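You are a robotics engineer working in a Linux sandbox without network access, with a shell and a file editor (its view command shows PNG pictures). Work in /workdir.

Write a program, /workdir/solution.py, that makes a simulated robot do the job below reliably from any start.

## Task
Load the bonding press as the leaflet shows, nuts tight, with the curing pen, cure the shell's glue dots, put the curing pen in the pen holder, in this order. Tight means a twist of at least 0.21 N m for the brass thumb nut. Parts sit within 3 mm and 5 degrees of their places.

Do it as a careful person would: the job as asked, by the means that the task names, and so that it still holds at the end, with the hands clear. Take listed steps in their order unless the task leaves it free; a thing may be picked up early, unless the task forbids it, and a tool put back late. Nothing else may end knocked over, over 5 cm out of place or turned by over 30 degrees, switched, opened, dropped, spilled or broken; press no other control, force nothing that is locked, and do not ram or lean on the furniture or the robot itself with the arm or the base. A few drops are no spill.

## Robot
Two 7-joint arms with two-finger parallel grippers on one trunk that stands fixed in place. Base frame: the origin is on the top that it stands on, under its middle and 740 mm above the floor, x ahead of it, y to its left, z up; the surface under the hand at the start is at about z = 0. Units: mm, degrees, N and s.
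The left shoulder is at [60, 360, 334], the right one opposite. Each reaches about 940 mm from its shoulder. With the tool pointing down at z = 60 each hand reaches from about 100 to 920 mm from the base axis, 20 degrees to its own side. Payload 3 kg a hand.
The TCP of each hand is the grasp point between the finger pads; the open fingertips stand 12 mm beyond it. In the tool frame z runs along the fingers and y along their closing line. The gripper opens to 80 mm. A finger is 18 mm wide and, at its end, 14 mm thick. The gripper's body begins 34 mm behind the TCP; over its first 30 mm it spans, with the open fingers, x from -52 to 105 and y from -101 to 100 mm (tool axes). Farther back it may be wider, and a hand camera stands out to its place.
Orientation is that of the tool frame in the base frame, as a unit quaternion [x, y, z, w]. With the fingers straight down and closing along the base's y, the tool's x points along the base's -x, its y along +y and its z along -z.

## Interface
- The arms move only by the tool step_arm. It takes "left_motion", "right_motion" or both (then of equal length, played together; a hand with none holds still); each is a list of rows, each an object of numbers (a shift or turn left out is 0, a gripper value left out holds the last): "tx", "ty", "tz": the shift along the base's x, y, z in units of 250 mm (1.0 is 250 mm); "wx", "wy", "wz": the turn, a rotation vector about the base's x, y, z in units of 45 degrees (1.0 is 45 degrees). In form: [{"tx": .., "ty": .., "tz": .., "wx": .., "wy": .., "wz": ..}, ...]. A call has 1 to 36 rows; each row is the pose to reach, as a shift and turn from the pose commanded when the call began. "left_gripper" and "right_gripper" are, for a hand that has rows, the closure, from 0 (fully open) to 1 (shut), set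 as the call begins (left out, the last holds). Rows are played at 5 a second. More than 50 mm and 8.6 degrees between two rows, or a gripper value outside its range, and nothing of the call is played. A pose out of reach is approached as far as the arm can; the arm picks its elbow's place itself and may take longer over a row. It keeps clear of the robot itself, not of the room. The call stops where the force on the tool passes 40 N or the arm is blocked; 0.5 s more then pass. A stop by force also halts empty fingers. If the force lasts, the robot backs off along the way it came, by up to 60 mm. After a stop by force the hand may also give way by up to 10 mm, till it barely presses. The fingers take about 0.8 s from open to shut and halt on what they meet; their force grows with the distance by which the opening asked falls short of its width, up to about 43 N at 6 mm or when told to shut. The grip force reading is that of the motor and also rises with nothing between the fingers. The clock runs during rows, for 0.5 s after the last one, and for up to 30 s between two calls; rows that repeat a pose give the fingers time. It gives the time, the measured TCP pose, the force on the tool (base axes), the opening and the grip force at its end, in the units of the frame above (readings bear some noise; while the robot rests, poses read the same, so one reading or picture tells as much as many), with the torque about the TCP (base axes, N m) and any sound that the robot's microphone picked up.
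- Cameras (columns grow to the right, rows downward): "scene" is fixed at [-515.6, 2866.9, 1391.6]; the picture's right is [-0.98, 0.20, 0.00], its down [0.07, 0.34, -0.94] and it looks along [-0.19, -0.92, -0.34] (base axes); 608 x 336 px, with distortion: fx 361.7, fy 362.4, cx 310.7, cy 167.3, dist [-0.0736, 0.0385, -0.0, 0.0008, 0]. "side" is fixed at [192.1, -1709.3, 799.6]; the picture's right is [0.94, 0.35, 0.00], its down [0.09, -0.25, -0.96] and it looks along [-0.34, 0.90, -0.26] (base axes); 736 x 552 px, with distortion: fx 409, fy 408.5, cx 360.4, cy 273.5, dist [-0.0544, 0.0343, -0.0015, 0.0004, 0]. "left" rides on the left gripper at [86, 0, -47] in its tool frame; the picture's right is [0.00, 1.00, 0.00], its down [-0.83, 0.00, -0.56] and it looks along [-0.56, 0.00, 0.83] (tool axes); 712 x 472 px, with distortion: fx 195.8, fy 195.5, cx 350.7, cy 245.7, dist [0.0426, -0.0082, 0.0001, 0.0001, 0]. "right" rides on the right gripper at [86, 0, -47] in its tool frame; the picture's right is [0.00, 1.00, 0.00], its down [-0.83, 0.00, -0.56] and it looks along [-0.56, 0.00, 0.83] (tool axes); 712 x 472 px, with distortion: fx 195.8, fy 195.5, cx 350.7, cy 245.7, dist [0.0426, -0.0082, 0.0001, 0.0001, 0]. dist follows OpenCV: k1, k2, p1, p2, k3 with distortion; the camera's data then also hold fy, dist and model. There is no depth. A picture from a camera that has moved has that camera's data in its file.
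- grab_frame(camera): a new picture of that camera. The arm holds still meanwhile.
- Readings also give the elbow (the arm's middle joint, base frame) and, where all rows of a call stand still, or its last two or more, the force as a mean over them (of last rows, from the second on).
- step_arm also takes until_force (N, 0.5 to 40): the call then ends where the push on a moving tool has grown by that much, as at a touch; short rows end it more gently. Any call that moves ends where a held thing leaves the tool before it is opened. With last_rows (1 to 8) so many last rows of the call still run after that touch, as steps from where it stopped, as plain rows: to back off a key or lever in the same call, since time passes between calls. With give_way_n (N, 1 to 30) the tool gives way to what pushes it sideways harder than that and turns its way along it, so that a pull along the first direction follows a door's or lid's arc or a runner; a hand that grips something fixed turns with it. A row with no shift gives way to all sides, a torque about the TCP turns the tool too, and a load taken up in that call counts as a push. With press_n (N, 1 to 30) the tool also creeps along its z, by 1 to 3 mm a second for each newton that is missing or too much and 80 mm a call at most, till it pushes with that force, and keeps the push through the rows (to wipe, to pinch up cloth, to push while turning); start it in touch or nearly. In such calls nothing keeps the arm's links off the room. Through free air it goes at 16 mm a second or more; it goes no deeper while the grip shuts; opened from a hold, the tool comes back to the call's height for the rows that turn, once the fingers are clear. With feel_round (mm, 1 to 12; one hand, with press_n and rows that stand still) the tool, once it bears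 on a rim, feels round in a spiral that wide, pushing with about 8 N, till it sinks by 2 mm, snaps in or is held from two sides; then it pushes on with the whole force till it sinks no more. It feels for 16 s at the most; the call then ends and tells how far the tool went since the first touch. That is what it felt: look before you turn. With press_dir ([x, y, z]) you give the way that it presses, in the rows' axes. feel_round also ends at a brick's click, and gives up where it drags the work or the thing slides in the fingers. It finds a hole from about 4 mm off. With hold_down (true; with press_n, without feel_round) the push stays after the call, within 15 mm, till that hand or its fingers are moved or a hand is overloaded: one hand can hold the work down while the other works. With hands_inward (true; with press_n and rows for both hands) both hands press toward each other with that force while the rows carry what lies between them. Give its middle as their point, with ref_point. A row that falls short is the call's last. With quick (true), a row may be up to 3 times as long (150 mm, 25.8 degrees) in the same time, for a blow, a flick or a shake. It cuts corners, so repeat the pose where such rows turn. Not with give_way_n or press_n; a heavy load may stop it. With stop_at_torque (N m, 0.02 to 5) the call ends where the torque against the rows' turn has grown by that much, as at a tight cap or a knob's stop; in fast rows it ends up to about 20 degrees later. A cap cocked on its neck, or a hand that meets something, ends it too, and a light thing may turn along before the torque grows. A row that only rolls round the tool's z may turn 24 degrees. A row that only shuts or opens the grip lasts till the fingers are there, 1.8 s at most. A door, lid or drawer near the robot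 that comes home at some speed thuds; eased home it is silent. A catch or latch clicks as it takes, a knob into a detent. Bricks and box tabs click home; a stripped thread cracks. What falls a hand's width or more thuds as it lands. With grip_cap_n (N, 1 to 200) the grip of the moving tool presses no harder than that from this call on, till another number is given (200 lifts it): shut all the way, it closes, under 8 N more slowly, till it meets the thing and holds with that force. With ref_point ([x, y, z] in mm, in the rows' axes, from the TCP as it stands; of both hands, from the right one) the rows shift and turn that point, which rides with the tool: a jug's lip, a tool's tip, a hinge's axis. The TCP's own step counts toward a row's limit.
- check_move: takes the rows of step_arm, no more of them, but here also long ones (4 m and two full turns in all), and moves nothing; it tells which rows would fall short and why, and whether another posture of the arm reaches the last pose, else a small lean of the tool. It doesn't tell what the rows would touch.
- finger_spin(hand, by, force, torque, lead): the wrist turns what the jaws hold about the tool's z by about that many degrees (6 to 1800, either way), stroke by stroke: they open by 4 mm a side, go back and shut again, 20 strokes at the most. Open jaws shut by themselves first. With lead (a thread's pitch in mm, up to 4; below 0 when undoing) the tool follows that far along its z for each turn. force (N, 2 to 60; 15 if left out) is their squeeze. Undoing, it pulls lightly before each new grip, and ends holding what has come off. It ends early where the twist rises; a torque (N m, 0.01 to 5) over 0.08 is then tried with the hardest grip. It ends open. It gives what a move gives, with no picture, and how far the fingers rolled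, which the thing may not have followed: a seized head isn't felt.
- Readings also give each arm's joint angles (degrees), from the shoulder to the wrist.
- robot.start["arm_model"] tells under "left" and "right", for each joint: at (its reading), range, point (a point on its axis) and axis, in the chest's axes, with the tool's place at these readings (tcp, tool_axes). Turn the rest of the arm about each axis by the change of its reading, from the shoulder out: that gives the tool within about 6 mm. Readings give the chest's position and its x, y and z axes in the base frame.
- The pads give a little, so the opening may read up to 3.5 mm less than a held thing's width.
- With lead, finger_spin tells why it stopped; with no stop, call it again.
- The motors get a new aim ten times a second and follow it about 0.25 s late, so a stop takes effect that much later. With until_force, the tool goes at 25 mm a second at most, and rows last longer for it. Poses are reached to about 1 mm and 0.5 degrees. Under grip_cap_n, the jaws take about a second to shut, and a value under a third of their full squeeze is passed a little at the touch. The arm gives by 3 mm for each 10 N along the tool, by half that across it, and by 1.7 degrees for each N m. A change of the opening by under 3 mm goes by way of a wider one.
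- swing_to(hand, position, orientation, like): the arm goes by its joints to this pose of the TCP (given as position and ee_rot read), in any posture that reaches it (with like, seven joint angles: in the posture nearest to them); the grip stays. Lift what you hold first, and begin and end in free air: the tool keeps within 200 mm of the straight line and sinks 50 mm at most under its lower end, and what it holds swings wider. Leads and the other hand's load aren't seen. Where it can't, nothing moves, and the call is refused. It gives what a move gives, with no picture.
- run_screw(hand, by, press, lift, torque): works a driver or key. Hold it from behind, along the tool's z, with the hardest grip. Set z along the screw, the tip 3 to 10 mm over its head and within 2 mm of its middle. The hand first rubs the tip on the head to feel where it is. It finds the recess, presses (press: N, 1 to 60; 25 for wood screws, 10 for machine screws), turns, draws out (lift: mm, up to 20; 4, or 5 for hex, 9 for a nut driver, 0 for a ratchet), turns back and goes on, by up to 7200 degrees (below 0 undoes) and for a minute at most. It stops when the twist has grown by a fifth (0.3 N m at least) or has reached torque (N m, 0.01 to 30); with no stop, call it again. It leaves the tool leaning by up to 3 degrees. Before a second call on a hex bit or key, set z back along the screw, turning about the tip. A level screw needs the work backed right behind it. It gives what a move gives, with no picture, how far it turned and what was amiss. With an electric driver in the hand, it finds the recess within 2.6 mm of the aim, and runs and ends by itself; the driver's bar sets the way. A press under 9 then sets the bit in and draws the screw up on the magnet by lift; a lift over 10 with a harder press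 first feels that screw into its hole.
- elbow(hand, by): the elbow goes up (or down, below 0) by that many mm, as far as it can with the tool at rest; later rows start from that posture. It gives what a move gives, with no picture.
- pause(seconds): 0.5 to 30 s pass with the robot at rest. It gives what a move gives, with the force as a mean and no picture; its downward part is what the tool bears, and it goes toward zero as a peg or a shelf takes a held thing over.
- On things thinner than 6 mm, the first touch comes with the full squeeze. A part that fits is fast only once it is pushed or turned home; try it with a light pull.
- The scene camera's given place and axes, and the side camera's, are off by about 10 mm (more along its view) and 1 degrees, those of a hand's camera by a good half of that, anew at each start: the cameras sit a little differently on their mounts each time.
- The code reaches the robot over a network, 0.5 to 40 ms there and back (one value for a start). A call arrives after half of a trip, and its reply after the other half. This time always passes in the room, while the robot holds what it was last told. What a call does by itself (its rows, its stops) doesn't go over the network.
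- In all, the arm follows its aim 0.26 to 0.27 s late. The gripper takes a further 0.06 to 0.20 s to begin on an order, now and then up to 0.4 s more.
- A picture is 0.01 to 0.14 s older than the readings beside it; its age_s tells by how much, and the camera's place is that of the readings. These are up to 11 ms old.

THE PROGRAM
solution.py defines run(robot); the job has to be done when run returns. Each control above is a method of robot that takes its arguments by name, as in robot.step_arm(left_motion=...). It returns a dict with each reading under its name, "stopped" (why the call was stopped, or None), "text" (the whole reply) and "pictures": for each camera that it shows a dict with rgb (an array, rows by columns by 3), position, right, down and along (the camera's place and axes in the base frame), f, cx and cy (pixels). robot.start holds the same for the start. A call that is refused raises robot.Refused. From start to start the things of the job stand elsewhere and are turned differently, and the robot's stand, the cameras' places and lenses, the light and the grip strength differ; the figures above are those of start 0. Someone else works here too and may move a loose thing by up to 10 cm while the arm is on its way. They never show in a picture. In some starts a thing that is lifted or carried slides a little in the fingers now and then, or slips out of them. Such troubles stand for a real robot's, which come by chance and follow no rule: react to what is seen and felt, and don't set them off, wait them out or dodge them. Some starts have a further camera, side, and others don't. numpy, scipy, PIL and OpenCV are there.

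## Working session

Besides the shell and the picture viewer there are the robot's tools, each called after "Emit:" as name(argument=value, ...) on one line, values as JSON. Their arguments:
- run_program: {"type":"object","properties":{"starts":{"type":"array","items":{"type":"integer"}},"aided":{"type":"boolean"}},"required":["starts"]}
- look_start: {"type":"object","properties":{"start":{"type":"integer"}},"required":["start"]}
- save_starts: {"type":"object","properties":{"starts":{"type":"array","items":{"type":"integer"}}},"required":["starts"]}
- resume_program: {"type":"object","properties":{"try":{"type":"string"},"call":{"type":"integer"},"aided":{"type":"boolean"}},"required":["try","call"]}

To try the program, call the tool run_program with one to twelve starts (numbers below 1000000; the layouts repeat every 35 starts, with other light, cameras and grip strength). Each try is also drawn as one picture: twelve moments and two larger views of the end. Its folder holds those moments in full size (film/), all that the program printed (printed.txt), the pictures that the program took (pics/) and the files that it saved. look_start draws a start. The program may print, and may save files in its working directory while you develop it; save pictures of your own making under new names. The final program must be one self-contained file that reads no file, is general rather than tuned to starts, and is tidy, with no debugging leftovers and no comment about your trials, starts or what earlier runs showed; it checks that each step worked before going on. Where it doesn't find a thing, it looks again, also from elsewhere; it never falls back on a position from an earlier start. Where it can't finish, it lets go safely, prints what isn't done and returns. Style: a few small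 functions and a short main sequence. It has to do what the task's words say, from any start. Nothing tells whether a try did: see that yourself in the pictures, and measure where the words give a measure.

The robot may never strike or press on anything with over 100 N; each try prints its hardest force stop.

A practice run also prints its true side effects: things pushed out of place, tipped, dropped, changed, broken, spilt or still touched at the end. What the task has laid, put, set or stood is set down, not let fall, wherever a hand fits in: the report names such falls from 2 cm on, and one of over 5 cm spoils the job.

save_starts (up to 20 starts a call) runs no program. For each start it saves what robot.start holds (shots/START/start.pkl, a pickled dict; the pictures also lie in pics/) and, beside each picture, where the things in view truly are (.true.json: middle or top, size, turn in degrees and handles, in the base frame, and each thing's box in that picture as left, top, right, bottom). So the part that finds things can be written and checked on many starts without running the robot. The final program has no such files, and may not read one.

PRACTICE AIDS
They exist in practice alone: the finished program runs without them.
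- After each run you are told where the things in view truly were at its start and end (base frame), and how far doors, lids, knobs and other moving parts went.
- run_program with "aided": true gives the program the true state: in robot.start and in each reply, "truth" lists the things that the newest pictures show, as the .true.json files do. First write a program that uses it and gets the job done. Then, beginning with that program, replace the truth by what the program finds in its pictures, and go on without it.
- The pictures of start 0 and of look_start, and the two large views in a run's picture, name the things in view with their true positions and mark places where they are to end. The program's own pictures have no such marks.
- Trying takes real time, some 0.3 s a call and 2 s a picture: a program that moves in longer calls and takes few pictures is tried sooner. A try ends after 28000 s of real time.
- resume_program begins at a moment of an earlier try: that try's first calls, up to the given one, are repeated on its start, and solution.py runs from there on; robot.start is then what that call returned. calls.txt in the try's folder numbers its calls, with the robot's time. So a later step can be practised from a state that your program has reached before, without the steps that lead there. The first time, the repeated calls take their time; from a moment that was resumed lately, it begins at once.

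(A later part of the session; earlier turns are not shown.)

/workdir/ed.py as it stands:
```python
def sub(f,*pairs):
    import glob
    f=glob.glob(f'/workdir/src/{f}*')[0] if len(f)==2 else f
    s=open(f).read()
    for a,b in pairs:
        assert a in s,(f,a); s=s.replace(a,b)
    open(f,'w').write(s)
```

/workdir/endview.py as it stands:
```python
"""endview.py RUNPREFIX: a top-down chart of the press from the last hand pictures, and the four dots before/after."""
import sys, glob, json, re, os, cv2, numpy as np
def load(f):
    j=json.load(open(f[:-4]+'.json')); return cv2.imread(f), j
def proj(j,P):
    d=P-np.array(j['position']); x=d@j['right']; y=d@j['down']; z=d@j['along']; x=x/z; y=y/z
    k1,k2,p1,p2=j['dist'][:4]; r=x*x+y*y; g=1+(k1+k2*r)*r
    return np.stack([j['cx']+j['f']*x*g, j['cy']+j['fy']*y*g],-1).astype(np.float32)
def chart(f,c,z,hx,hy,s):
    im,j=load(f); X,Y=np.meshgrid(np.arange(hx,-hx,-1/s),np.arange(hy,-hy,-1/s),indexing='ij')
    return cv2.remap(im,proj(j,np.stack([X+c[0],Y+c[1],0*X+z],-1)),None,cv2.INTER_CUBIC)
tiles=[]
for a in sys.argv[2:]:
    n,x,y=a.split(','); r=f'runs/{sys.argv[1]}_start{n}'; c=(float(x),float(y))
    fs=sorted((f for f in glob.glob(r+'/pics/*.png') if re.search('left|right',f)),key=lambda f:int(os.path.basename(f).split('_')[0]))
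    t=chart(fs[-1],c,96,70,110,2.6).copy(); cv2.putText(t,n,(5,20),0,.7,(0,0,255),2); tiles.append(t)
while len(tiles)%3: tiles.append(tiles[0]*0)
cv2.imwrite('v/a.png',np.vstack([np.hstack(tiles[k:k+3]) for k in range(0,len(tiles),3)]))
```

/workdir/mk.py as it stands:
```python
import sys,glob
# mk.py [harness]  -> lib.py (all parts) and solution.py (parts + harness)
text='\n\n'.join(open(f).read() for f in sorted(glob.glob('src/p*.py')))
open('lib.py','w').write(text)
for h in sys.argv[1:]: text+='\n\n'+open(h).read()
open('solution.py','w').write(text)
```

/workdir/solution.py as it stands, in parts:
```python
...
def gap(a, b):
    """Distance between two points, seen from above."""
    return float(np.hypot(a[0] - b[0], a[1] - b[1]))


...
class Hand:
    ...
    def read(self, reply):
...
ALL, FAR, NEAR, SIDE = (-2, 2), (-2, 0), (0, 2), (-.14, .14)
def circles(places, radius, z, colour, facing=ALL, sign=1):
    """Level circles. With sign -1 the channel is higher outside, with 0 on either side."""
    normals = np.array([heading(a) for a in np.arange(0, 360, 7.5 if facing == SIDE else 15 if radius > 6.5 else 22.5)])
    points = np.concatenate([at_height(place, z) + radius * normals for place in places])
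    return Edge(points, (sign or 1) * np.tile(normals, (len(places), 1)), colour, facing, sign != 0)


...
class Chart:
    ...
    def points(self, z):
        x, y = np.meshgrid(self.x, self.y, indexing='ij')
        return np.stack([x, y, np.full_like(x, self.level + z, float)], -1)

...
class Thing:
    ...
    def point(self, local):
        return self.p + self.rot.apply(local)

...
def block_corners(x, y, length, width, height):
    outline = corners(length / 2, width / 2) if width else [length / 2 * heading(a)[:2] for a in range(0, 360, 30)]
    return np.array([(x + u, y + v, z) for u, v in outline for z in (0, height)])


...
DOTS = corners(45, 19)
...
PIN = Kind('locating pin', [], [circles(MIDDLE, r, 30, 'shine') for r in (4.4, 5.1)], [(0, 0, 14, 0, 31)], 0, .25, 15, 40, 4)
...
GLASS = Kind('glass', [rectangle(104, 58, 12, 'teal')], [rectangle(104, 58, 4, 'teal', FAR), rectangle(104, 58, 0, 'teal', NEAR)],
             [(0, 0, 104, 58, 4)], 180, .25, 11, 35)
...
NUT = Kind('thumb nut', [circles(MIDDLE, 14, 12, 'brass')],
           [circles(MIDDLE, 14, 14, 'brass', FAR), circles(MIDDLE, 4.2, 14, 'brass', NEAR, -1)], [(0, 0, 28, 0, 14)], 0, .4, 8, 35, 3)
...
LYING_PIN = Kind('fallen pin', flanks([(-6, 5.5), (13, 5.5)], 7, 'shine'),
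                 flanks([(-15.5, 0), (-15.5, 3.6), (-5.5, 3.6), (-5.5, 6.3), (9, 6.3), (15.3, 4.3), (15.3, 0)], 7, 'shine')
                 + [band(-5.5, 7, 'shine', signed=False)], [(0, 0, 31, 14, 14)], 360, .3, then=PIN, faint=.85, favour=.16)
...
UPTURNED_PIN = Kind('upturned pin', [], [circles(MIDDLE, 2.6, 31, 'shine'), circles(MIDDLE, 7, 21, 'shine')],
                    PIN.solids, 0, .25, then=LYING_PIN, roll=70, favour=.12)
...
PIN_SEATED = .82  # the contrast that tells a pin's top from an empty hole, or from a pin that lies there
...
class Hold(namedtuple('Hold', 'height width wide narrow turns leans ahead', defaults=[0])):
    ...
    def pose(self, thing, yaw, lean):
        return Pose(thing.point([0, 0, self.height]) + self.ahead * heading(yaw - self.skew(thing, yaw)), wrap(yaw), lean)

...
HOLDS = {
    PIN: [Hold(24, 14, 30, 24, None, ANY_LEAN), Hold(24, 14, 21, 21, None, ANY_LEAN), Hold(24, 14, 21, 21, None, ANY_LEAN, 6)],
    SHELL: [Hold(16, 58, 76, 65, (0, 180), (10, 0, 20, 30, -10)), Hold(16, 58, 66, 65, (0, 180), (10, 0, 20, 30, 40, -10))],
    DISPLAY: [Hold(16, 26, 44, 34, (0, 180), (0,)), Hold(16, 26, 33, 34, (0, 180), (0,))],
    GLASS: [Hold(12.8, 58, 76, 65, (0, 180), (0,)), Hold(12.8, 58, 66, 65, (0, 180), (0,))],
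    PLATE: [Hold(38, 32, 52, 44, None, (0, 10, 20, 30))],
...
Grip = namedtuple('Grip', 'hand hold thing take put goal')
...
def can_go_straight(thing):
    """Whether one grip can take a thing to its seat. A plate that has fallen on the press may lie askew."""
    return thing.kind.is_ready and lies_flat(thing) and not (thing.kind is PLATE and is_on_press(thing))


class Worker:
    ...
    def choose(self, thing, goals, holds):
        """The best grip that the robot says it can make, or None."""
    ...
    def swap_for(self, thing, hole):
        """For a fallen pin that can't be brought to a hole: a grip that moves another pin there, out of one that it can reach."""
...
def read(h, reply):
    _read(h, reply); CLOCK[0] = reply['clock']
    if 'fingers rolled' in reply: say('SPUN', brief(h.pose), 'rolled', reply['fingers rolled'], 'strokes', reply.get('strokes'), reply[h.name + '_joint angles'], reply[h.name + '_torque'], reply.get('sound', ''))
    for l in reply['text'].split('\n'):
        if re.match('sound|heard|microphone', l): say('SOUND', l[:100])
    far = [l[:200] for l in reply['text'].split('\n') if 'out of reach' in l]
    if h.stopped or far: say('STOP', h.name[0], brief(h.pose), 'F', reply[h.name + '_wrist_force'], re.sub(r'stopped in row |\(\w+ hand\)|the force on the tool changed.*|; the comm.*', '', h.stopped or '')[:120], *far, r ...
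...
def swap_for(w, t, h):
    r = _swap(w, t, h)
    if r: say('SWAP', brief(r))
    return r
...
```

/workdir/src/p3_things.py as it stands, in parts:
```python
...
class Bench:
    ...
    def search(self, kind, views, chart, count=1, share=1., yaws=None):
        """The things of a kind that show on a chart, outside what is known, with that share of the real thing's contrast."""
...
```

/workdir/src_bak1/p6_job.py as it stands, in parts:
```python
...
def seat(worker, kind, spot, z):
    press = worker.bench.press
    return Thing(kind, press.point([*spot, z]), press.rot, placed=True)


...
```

```bash
cd /workdir; python mk.py; wc -l solution.py; python -m pyflakes solution.py 2>&1 | head; python - <<'E'
import re,ast,collections
s=open('/workdir/solution.py').read()
t=ast.parse(s)
names=[n.name for n in ast.walk(t) if isinstance(n,(ast.FunctionDef,ast.ClassDef))]
for n in t.body:
    if isinstance(n,ast.Assign):
        names+=[x.id for tg in n.targets for x in ast.walk(tg) if isinstance(x,ast.Name)]
    if isinstance(n,(ast.Import,ast.ImportFrom)): names+=[a.asname or a.name for a in n.names]
print('unused',[n for n in set(names) if len(re.findall(r'\b'+n+r'\b',s))<2])
print('longest funcs',sorted(((n.end_lineno-n.lineno+1,n.name) for n in ast.walk(t) if isinstance(n,ast.FunctionDef)),reverse=True)[:8])
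L=s.split('\n'); print('max len',max(map(len,L)), sum(len(l)>130 for l in L))
for k,l in enumerate(L):
    if re.search(r'\b(start \d|trial|earlier run|debug|TODO|truth|open\(|pickle|layout)',l): print(k,l)
E
python endview.py 063 162,275,-150 163,275,-150 164,275,-150 165,275,150 166,275,0 167,275,-50 168,275,100 169,275,-150 170,275,-150; sed -n 1,160p src/p3_things.py
```

```text
1839 solution.py
python3.13: No module named pyflakes
unused ['run', '__call__']
longest funcs [(26, 'search'), (23, 'get_bearings'), (21, 'pick_for'), (21, 'calibrate'), (20, 'hop'), (20, 'follow'), (20, 'fit'), (19, 'touches')]
max len 146 22
385     """For each trial pose, the mean step of the picture across the edges."""
402     trials = np.array(list(product([0, 1, -1, 2, -2][:5 if len(moves) < 4 else 3], repeat=len(moves)))) @ moves
404         places = p + step * trials[:, :3]
405         turns = Rot.from_rotvec(step / max(lever, 25) * trials[:, 3:]) * rot
410         if best == 0 or len(moves) < 4 and abs(trials[best]).max() < 1.5:
# ---------------------------------------------------------------- the things on the bench

@dataclass(eq=False)
class Kind:
    """A sort of thing, in its own frame: origin under its middle, x along its length."""
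    name: str
    marks: list  # the edges by which it is found
    edges: list  # the edges by which it is measured
    solids: list  # (x, y, length, width, height) blocks; width 0 makes a cylinder
    period: float = 180  # the turn after which it looks the same; 0 where it is round
    sure: float = .3  # the least contrast of the real thing
    entry: float = 5  # how far above its seat it is still free
    drop: float = 30  # from how far above its seat it is lowered
    play: float = 2  # stopping higher than this, it has not gone in
    then: 'Kind' = None  # what a fallen thing becomes when it is rolled over, its +x end upward
    roll: float = 90  # how far it is rolled; it settles the rest of the quarter turn by itself
    faint: float = .22  # the least score of its marks
    favour: float = 0  # added to its contrast where it is weighed against other ways that the thing may lie

    @property
    def moves(self):
        return SLIDE if self.period else SHIFT

    @property
    def upright(self):
        return self.then.upright if self.then else self

    @property
    def is_ready(self):
        """Whether one grip can take it to its seat."""
        return not self.then or self.then is self.upright and self.roll == 90


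@dataclass(eq=False)
class Thing:
    kind: Kind
    p: np.ndarray
    rot: Rot
    score: float = 0.
    mark: float = 0.
    placed: bool = False
    checked: bool = False

    @property
    def yaw(self):
        return bearing(self.rot.apply([1, 0, 0]))

    @property
    def tilt(self):
        return np.degrees(np.arccos(np.clip(self.rot.apply(UP)[2], -1, 1)))

    def point(self, local):
        return self.p + self.rot.apply(local)

    def within(self, frame):
        return Thing(self.kind, frame.rot.inv().apply(self.p - frame.p), frame.rot.inv() * self.rot)

    def out_of(self, frame):
        return Thing(self.kind, frame.p + frame.rot.apply(self.p), frame.rot * self.rot)

    def taken_as(self, kind):
        """A fallen thing described from the foot that it has once it is rolled over into another kind."""
        if kind is self.kind:
            return self
        rot, points = self.rot * Rot.from_euler('y', self.kind.roll, degrees=True), self.point(block_corners(*self.kind.solids[0]))
        middle, up = points.mean(0), rot.apply(UP)
        return Thing(kind, middle - up * max((middle - points) @ up), rot)


def block_corners(x, y, length, width, height):
    outline = corners(length / 2, width / 2) if width else [length / 2 * heading(a)[:2] for a in range(0, 360, 30)]
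    return np.array([(x + u, y + v, z) for u, v in outline for z in (0, height)])


def slanted(edge, x, up):
    """An edge printed on a sheet that leans back by 27 degrees."""
    lean = Rot.from_euler('x', 63, degrees=True)
    return edge._replace(points=lean.apply(edge.points + [x, up, 0]), normals=lean.apply(edge.normals))


def wedge(width, height):
    return [(0, 40 + z / 2, width, 90, z + 12) for z in np.arange(0, height, 12)]


DOTS = corners(45, 19)
PLATE_TOP = 17.7
SHELL_FLOOR, SHELL_RIM, GLASS_TOP = DECK + 3, DECK + 13, DECK + 17
RIM_CLEAR = SHELL_RIM + 13  # the lowest TCP height at which the fingertips clear the shell
STUD_START = 106.  # the foot of a nut that rests on a stud's tip
NUT_SEAT = GLASS_TOP + PLATE_TOP
PITCH = 1.25
TWIST = .3  # N m
LEAST_TWIST = .235  # N m; will do where the fingers slip before the full twist
SPIN_GRIP = 25  # N

PIN = Kind('locating pin', [], [circles(MIDDLE, r, 30, 'shine') for r in (4.4, 5.1)], [(0, 0, 14, 0, 31)], 0, .25, 15, 40, 4)
SHELL = Kind('shell', [circles(DOTS, 4.5, 12, 'amber')], [circles(DOTS, 4.5, 13, 'amber')], [(0, 0, 104, 58, 13)], 180, .47, 24, 45, 4)
DISPLAY = Kind('display', [rectangle(56, 20, 12, 'green')], [rectangle(56.2, 19.2, 9, colour) for colour in ('green', 'light')],
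               [(0, 0, 64, 26, 9)], 180, .3, 15, 35, 9)
GLASS = Kind('glass', [rectangle(104, 58, 12, 'teal')], [rectangle(104, 58, 4, 'teal', FAR), rectangle(104, 58, 0, 'teal', NEAR)],
             [(0, 0, 104, 58, 4)], 180, .25, 11, 35)
EYELET = [circles(MIDDLE, 9.5, 0, 'brass'), circles(MIDDLE, 7, 0, 'brass', sign=-1)]  # the ring over a glue dot
PLATE = Kind('pressure plate', [circles(DOTS, 10, 18, 'brass'), rectangle(188, 60, 12, 'dark')],
             [circles(DOTS, 9.5, PLATE_TOP, 'brass'), circles(DOTS, 7, PLATE_TOP, 'brass', sign=-1)],
             [(0, 0, 188, 60, 18), (0, 0, 32, 0, 45)], 180, .22, 33, 50)
NUT = Kind('thumb nut', [circles(MIDDLE, 14, 12, 'brass')],
           [circles(MIDDLE, 14, 14, 'brass', FAR), circles(MIDDLE, 4.2, 14, 'brass', NEAR, -1)], [(0, 0, 28, 0, 14)], 0, .4, 8, 35, 3)
PEN = Kind('curing pen', [circles(MIDDLE, 10, 110, 'purple')],
           [circles(MIDDLE, 8.5, 119.5, 'purple', FAR)] + [circles(MIDDLE, 9, z, 'purple', SIDE) for z in (60, 70, 105, 115)],
           [(0, 0, 18, 0, 122)], 0, .3, 55, 70, 5)
LYING_PIN = Kind('fallen pin', flanks([(-6, 5.5), (13, 5.5)], 7, 'shine'),
                 flanks([(-15.5, 0), (-15.5, 3.6), (-5.5, 3.6), (-5.5, 6.3), (9, 6.3), (15.3, 4.3), (15.3, 0)], 7, 'shine')
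                 + [band(-5.5, 7, 'shine', signed=False)], [(0, 0, 31, 14, 14)], 360, .3, then=PIN, faint=.85, favour=.16)
LYING_PEN = Kind('fallen pen', [rectangle(92, 18, 9, 'purple', middle=(15, 0)), rectangle(6, 18, 15, 'light', middle=(-29, 0))],
                 flanks([(-31, 0), (-31, 9), (57, 9), (61, 5), (61, 0)], 9, 'purple') + [band(-27.5, 9, 'light')],
                 [(0, 0, 122, 18, 18)], 360, .4, then=PEN)
UPTURNED_PIN = Kind('upturned pin', [], [circles(MIDDLE, 2.6, 31, 'shine'), circles(MIDDLE, 7, 21, 'shine')],
                    PIN.solids, 0, .25, then=LYING_PIN, roll=70, favour=.12)
NUT_ON_RIM = Kind('nut on its rim', [rectangle(13, 28, 14, 'brass')],
                  flanks([(-7, 0), (-7, 8), (-2.5, 8), (-2.5, 14), (7.5, 14), (7.5, 0)], 14, 'brass'),
                  [(0, 0, 14, 28, 28)], 360, .3, then=NUT, roll=70)
UPTURNED_NUT = Kind('upturned nut', NUT.marks, [circles(MIDDLE, 14, 9, 'brass', FAR), NUT.edges[1]],
                    NUT.solids, 0, .4, then=NUT_ON_RIM, roll=78, favour=-.05)
DISPLAY_ON_END = Kind('display on its end', [], [], [(0, 0, 9, 26, 64)], 360, then=DISPLAY, roll=82)
UPTURNED_DISPLAY = Kind('upturned display', [rectangle(64, 26, 9, 'pine')], [rectangle(64, 26, 8, 'pine')],
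                        DISPLAY.solids, 180, .3, then=DISPLAY_ON_END)
SHELL_ON_END = Kind('shell on its end', [], [], [(0, 0, 13, 58, 104)], 360, then=SHELL, roll=85)
UPTURNED_SHELL = Kind('upturned shell', [rectangle(104, 58, 12, 'slate')], [rectangle(104, 58, 12, 'slate')],
                      SHELL.solids, 180, .3, then=SHELL_ON_END)
FALLEN = {PIN: [LYING_PIN, UPTURNED_PIN], PEN: [LYING_PEN], NUT: [NUT_ON_RIM, UPTURNED_NUT],
          DISPLAY: [UPTURNED_DISPLAY], SHELL: [UPTURNED_SHELL]}
# The edges that show best in the fingers and on the press, where they are not the usual ones.
IN_HAND = {PIN: [circles(MIDDLE, 4.8, 30.6, 'shine', sign=0)], PEN: [circles(MIDDLE, 7, 122, 'dark', FAR)]}
IN_PLACE = {PIN: [circles(MIDDLE, 4.7, 30.2, 'shine', NEAR)]}
PIN_SEATED = .82  # the contrast that tells a pin's top from an empty hole, or from a pin that lies there
LEAFLET = Kind('leaflet', [rectangle(116, 40, 40, 'dark', middle=(100, 22)), rectangle(80, 40, 44, 'dark', middle=(-100, 24))],
               [line([(205, 0), (-205, 0)], 0, 'light', spacing=7), slanted(rectangle(114, 64, 0, 'dark'), 101, 46)],
               wedge(440, 265), 360, .25)
CARD = Kind('card', [rectangle(140, 12, 0, 'dark')], [rectangle(140, 12, 3, 'dark')], wedge(210, 125), 360)
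PRESS = Kind('press', [], [], [(0, 0, 200, 120, 8), (0, 0, 188, 106, DECK), (56, 0, 9, 22, 85), (-56, 0, 9, 22, 85)]
             + [(x, y, 10, 0, 111) for x, y in STUDS] + [(x, y, 13, 0, DECK + 2) for x, y in HOLES])
HOLDER = Kind('pen holder', [], [], [(0, 0, 80, 80, 10), (0, 0, 38, 0, 55)])
ARM_BASE = Kind('arm base', [], [], [(0, 0, 140, 0, 430), (0, 0, 168, 0, 2), (-60, 0, 186, 196, 25), (-70, 0, 170, 140, 140)])
TRUNK = Kind('trunk', [], [], [(0, 0, 104, 0, 330), (0, 0, 124, 0, 2), (-96, 0, 110, 0, 900)])
WALL = Kind('wall', [], [], [(470, 0, 100, 1900, 45), (560, 0, 140, 1900, 900)])  # from the press
SEATS = {PIN: [(*hole, DECK - 10) for hole in HOLES], SHELL: [(0, 0, DECK)], DISPLAY: [(0, 0, SHELL_FLOOR)],
         GLASS: [(0, 0, SHELL_RIM)], PLATE: [(0, 0, GLASS_TOP)], NUT: [(*stud, STUD_START) for stud in STUDS]}


def measure(kind, p, yaw, views):
    """Fits a thing that stands level; the glass may also lie on its rest, at any slope."""
    views = sorted((view for view in views if view.sees(p + UP * kind.edges[0].points[0, 2])), key=lambda view: view.remoteness(p))[:4]
    if kind is GLASS:
        p, rot, _ = best_fit(kind.edges, [p + UP * z for z in (0, 7, 14)], [turn(yaw)], views, SLIDE)
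        return Thing(kind, *fit(kind.edges, p, rot, views, FREE))
    if kind in (LYING_PIN, NUT_ON_RIM):
        places = [p + shift * heading(yaw) for shift in (-5, 0, 5)]
        return Thing(kind, *best_fit(kind.edges, places, [turn(yaw), turn(yaw + 180)], views, SLIDE, 1.))
    return Thing(kind, *fit(kind.edges, p, turn(yaw), views, kind.moves, 1 if kind is UPTURNED_PIN else max(2, kind.solids[0][2] / 70)))
```

View /workdir/v/a.png

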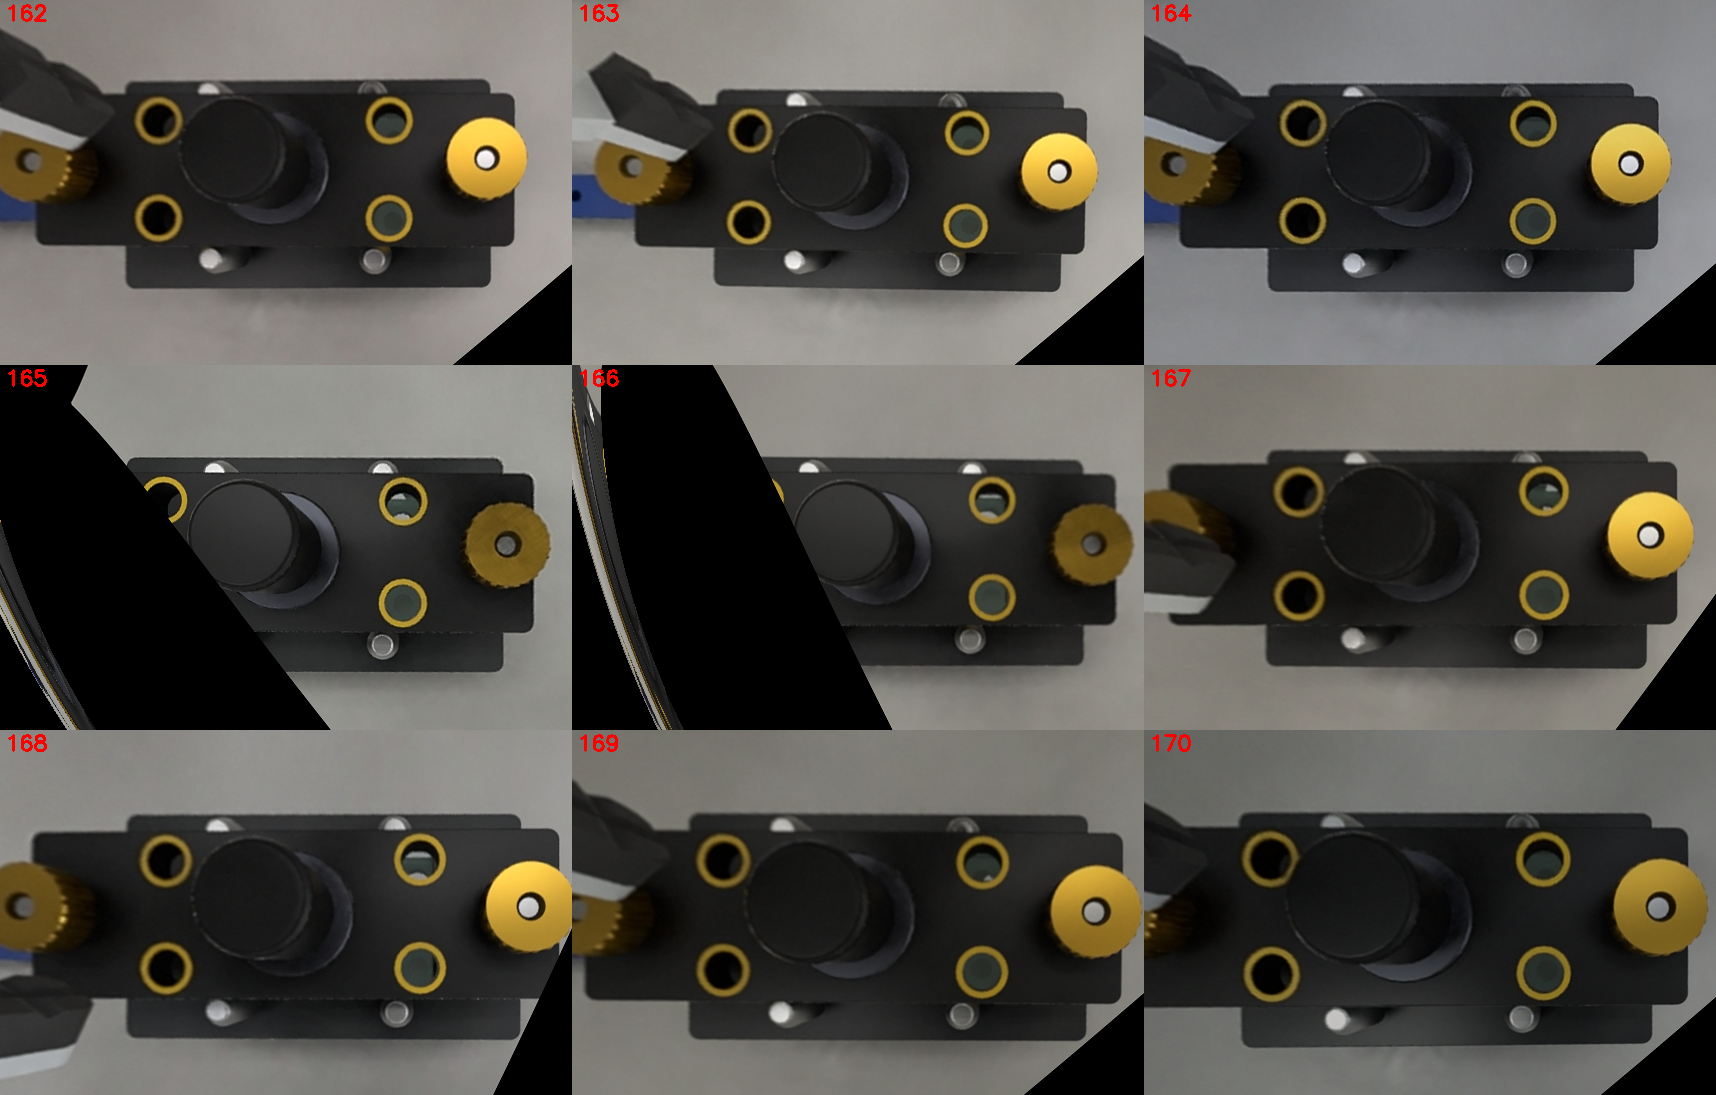

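```bash
cd /workdir; awk 'length>130 {print FILENAME": "FNR": "$0}' src/*.py; grep -n "trial" src/*.py; ./lg2 063_start164 0 9999 170 | grep -B12 -A12 "would not go" | cut -c1-170 | head -40
```

```text
src/p1_core.py: 131:         return min(span - 228, 700 - span, gap(pose.p - 207 * pose.rot.apply(UP), self.base) - 200, 2 * (156 - abs(self.polar(pose)[3])))
src/p1_core.py: 217:         self.call(self.robot.swing_to, hand=self.name, position=pose.p.tolist(), orientation=pose.rot.as_quat().tolist(), like=joints)
src/p3_things.py: 65:         rot, points = self.rot * Rot.from_euler('y', self.kind.roll, degrees=True), self.point(block_corners(*self.kind.solids[0]))
src/p3_things.py: 97: SHELL = Kind('shell', [circles(DOTS, 4.5, 12, 'amber')], [circles(DOTS, 4.5, 13, 'amber')], [(0, 0, 104, 58, 13)], 180, .47, 24, 45, 4)
src/p3_things.py: 107:            [circles(MIDDLE, 14, 14, 'brass', FAR), circles(MIDDLE, 4.2, 14, 'brass', NEAR, -1)], [(0, 0, 28, 0, 14)], 0, .4, 8, 35, 3)
src/p3_things.py: 152:     views = sorted((view for view in views if view.sees(p + UP * kind.edges[0].points[0, 2])), key=lambda view: view.remoteness(p))[:4]
src/p3_things.py: 159:     return Thing(kind, *fit(kind.edges, p, turn(yaw), views, kind.moves, 1 if kind is UPTURNED_PIN else max(2, kind.solids[0][2] / 70)))
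src/p3_things.py: 189:     return thing.kind is not NUT and thing.score > (PIN_SEATED if thing.kind is PIN else .8 * thing.kind.sure) and gap(thing.p, seat.p) < 30
src/p3_things.py: 270:             low = 20 * (kind is LYING_PIN and free.size < 5000)  # close up, blotting out a low thing would cut into a pin beside it
src/p3_things.py: 282:             things = [thing for thing in things if thing.score > .5 * share and all(gap(thing.p, pin.p) > 12 for pin in self.placed(PIN))]
src/p4_plan.py: 25:     return np.concatenate([block_points((x - length / 2, y - (width or length) / 2, 0), (x + length / 2, y + (width or length) / 2, height))
src/p4_plan.py: 70:         while radius < 400 and (radius < 200 + z / 5 or hand.slack(hand.unpolar(azimuth, radius, z, roll, lean)) < 0 < hand.slack(pose)):
src/p4_plan.py: 81:         between = (a.toward(b, along / gap(a.p, b.p)) for a, b in zip(path, path[1:]) for along in np.arange(20, gap(a.p, b.p), 20))
src/p4_plan.py: 89:     """A clear way from one pose to another. A long way to or from the other arm's base passes a point in front, to stay low there."""
src/p4_plan.py: 218:         options += [(price + more + 8 * number / len(goals), Grip(hand, hold, thing, take, put, goal)) for more, put in known[key]]
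src/p4_plan.py: 227:     """The straight ways on which a thing can be slid to where it can be gripped, each with some of those grips, the best first."""
src/p4_plan.py: 241:                 options.append((abs(length - 120 * (thing.kind is PLATE)) + 5 * ways[0][0] - 250 * way @ downhill, (length + 10) * way, ways[:6]))
src/p4_plan.py: 255:     fingers = [(30, 0)] if thing.kind is GLASS else [(0, 0), (40, 27), (40, -27), (80, 47), (80, -47)]  # both fingertips bear, or only one
src/p4_plan.py: 257:     for (opening, aside), (rank, spot), lean, swing in product(fingers, enumerate(spots), (0, 10, -10, 20, -20, 30, 45, 52, 58, 62),
src/p4_plan.py: 262:             options += [(strain(hand, pose, margin) + abs(lean) / 3 + 3 * bool(rank) + abs(aside) / 2 + 5 * hand.parked, hand, opening, pose)
src/p5_work.py: 473:                 if grip := can_go_straight(thing) and self.choose(thing, goals, HOLDS[thing.kind]) or self.swap_for(thing, goals[0]):
src/p6_job.py: 54:     hand.step(hand.rows([hand.pose._replace(yaw=hand.pose.yaw - 2.5 * k) for k in range(1, 29)]), stop_at_torque=max(twist - borne, .05))
src/p2_vision.py:92:    """For each trial pose, the mean step of the picture across the edges."""
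src/p2_vision.py:109:    trials = np.array(list(product([0, 1, -1, 2, -2][:5 if len(moves) < 4 else 3], repeat=len(moves)))) @ moves
src/p2_vision.py:111:        places = p + step * trials[:, :3]
src/p2_vision.py:112:        turns = Rot.from_rotvec(step / max(lever, 25) * trials[:, 3:]) * rot
src/p2_vision.py:117:        if best == 0 or len(moves) < 4 and abs(trials[best]).max() < 1.5:
 415 STOP r (276.3,-150.6,125.0 y-30 l30) F [-0.3, -0.1, -3.7] 13 : 
 415 -> #60 w31.5 held [-16.7 0. 30.5] centre [275.6 -150.1 112.7] 
 417 -> #61 w31.5 held [-16.7 0. 30.5] centre [275.7 -149.5 106.7] 
 434 -> #62 w31.5 held [-16.7 0. 30.5] centre [273.4 -149.2 106.3] 
 434 -> False (274.5,-149.9,118.6 y-30 l32) F[4.0, 4.0, 1.8]
 436 -> #63 w31.5 held [-18.2 0. 32.9] centre [271.8 -149.3 153. ] 
 442 STOP r (275.5,-150.1,141.7 y-30 l30) F [-0.6, -0.4, -3.5] 6 : 
 442 -> #64 w31.5 held [-16.9 0. 30.7] centre [274.8 -149.7 129.1] 
 444 -> #65 w31.5 held [-16.9 0. 30.7] centre [275.2 -149.8 126.2] 
 448 STOP r (273.6,-149.6,126.1 y-30 l31) F [0.3, -0.1, -4.4] 6 sank
 448 -> #66 w31.5 held [-16.9 0. 30.7] centre [273.1 -148.6 113.6] 
 448 -> False (273.6,-149.6,126.1 y-30 l31) F[0.3, -0.1, -4.4]
 449 !! load the pressure plate would not go into its place
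 449 put_back right
 453 -> #67 w31.5 held [-16.1 0. 29.2] centre [215.3 -539.4 75.2] 
 460 STOP r (216.1,-540.0,40.4 y-78 l30) F [0.3, -0.1, -4.5] 2 : 
 460 -> #68 w31.5 held [-16.1 0. 29.2] centre [215.9 -539.2 29.6] 
 461 -> #69 w31.4 held [-16.1 0. 29.2] centre [215.7 -540.3 28.4] 
 461 -> True (215.8,-541.1,39.2 y-78 l31) F[-1.6, -1.2, 2.1]
 465 find_near pressure plate [215.5 -539.6 0. ]
 492 -> KNOWN pressure_plate<plate [216.2 -541.6 0. ] y41.3 s0.79 m0.61> TRUE 
 492 load pressure plate
 492 choose <plate [216.2 -541.6 0. ] y41.3 s0.79 m0.61> [<plate [275.6 -149.9 81. ] y90.0>] []
 492 -> [r w52 (216.2,-541.6,38.0 y-79 l30)->(275.6,-149.9,119.0 y-30 l30)] 
 495 -> <plate [216.4 -541.5 0. ] y41.3 s0.79 m0.61>
```

```bash
cd /workdir; cp solution.py /tmp/before.py; cp -r src src_bak11; python -u - <<'E'
from ed import sub
def br(line_end, rest, n): return (line_end+' '+rest, line_end+'\n'+' '*n+rest)
sub('p1',br("self.base) - 200,","2 * (156",19),
 br("position=pose.p.tolist(),","orientation=",18))
sub('p2',("For each trial pose","For each candidate pose"),("    trials = np","    nudges = np"),("step * trials[:, :3]","step * nudges[:, :3]"),("* trials[:, 3:]","* nudges[:, 3:]"),("abs(trials[best])","abs(nudges[best])"))
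sub('p3',("""        rot, points = self.rot * Rot.from_euler('y', self.kind.roll, degrees=True), self.point(block_corners(*self.kind.solids[0]))""",
"""        rot, points = (self.rot * Rot.from_euler('y', self.kind.roll, degrees=True),
                       self.point(block_corners(*self.kind.solids[0])))"""),
 br("[circles(DOTS, 4.5, 13, 'amber')],","[(0, 0, 104, 58, 13)]",13),
 br("'brass', NEAR, -1)],","[(0, 0, 28, 0, 14)]",11),
 br("kind.edges[0].points[0, 2])),","key=lambda view",19),
 br("views, kind.moves,","1 if kind is UPTURNED_PIN",28),
 ("""    return thing.kind is not NUT and thing.score > (PIN_SEATED if thing.kind is PIN else .8 * thing.kind.sure) and gap(thing.p, seat.p) < 30""",
  """    return (thing.kind is not NUT and thing.score > (PIN_SEATED if thing.kind is PIN else .8 * thing.kind.sure)
            and gap(thing.p, seat.p) < 30)"""),
 ("""            low = 20 * (kind is LYING_PIN and free.size < 5000)  # close up, blotting out a low thing would cut into a pin beside it""",
  """            # Close up, blotting out a low thing would cut into a pin beside it.
            low = 20 * (kind is LYING_PIN and free.size < 5000)"""),
 br("things = [thing for thing in things","if thing.score > .5 * share",22))
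sub('p4',br("y - (width or length) / 2, 0),","(x + length / 2",40),
 br("(radius < 200 + z / 5","or hand.slack",32),
 br("for a, b in zip(path, path[1:])","for along in",19),
 ("A clear way from one pose to another. A long way to or from the other arm's base passes a point in front, to stay low there.","A clear way between poses. A long one to or from the other arm's base passes a point in front, to stay low there."),
 br("Grip(hand, hold, thing, take, put, goal))","for more, put",20),
 ("The straight ways on which a thing can be slid to where it can be gripped, each with some of those grips, the best first.","The straight ways to slide a thing to where it can be gripped, each with some of those grips, the best first."),
 br("250 * way @ downhill,","(length + 10)",32),
 ("""    fingers = [(30, 0)] if thing.kind is GLASS else [(0, 0), (40, 27), (40, -27), (80, 47), (80, -47)]  # both fingertips bear, or only one""",
  """    # Both fingertips bear, or only one.
    fingers = [(30, 0)] if thing.kind is GLASS else [(0, 0), (40, 27), (40, -27), (80, 47), (80, -47)]"""),
 br("product(fingers, enumerate(spots),","(0, 10, -10",63),
 br("5 * hand.parked,","hand, opening, pose)",25))
sub('p5',("""if grip := can_go_straight(thing) and self.choose(thing, goals, HOLDS[thing.kind]) or self.swap_for(thing, goals[0]):""",
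"""if grip := (can_go_straight(thing) and self.choose(thing, goals, HOLDS[thing.kind])
                            or self.swap_for(thing, goals[0])):"""))
sub('p6',br("for k in range(1, 29)]),","stop_at_torque",14))
E
python mk.py; python - <<'E'
import ast
def norm(f):
    t=ast.parse(open(f).read())
    for n in ast.walk(t):
        if isinstance(n,(ast.FunctionDef,ast.ClassDef,ast.Module)) and ast.get_docstring(n): n.body[0].value.value=''
        if isinstance(n,ast.Name) and n.id=='nudges': n.id='trials'
    return ast.dump(t)
print('same',norm('/tmp/before.py')==norm('/workdir/solution.py'))
E
awk 'length>130' solution.py | wc -l; grep -nE "print\(|open\(|import " solution.py; grep -nE "#" solution.py | grep -v "# ---" | sed 's/.*# //' | head -60
```

```text
same True
0
5:from collections import Counter, namedtuple
6:from contextlib import suppress
7:from copy import copy
8:from dataclasses import dataclass, replace
9:from functools import lru_cache, partial
10:from itertools import chain, islice, product
12:import cv2
13:import numpy as np
14:from scipy.ndimage import map_coordinates
15:from scipy.optimize import least_squares
16:from scipy.spatial.transform import Rotation as Rot
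1847:            print('Trying again:', trouble)
1857:            print(f'Stopped, since {reason}. Not done:', ', '.join(name for name, *_ in STEPS[number:]))
a hand camera's place in its tool frame
a fingertip height that clears everything on the bench
joint angles that turn the shoulder's bulge out of the other arm's way
Where the hands take pictures of the bench: bearing and distance from the arm's base, and lean.
how the camera sits off its given place, in its own axes
the bench's colour in this camera
what it carries, in the tool frame
how that was taken, and what for
the poses that it has fallen short of
a turn that goes on past half a circle
off the picture's rim and clear of the hand's own fingers
A colour's range of hue and its usual strength, against the bench taken as white.
the same in the shade as in the light
its glare burns out red and green alike
A model's edge: the channel is higher inside than outside, or just differs if it isn't `signed`. It shows
where `facing` holds the cosine between its normal and the way to the camera.
sorts it in among the best so far
the height of the press's deck
in the press's frame, whose x runs from stud to stud
leaves the mounts at the fitted values
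the edges by which it is found
the edges by which it is measured
(x, y, length, width, height) blocks; width 0 makes a cylinder
the turn after which it looks the same; 0 where it is round
the least contrast of the real thing
how far above its seat it is still free
from how far above its seat it is lowered
stopping higher than this, it has not gone in
what a fallen thing becomes when it is rolled over, its +x end upward
how far it is rolled; it settles the rest of the quarter turn by itself
the least score of its marks
added to its contrast where it is weighed against other ways that the thing may lie
the lowest TCP height at which the fingertips clear the shell
the foot of a nut that rests on a stud's tip
N m
N m; will do where the fingers slip before the full twist
N
the ring over a glue dot
The edges that show best in the fingers and on the press, where they are not the usual ones.
the contrast that tells a pin's top from an empty hole, or from a pin that lies there
from the press
they have no colour, so that parts of other things could pass for them
Close up, blotting out a low thing would cut into a pin beside it.
a standing pin has a bright top and, except on the dark press, a dark foot
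on these dark surfaces a real one stands out more than rings, dots and glare do
Ways that only do for setting a thing down in a better place.
pushed from behind, it would swing round
Both fingertips bear, or only one.
How a hand stands to look at a place, by merit: its lean, and the slope at which the camera looks ahead.
the poses at which the fingers did not get hold of a thing
things as they lay where no hand could take them on from
from where, and on what bearing, things were slid
the ways to poses that the robot has been asked about
how often a hand has met something on its way
the glue dots that are still to be cured, each with the first views of it
Getting about
more upright, the arm has more room
Looking
a picture from short of that pose does as well
nothing else is known yet, so keep above the height of the pen
```

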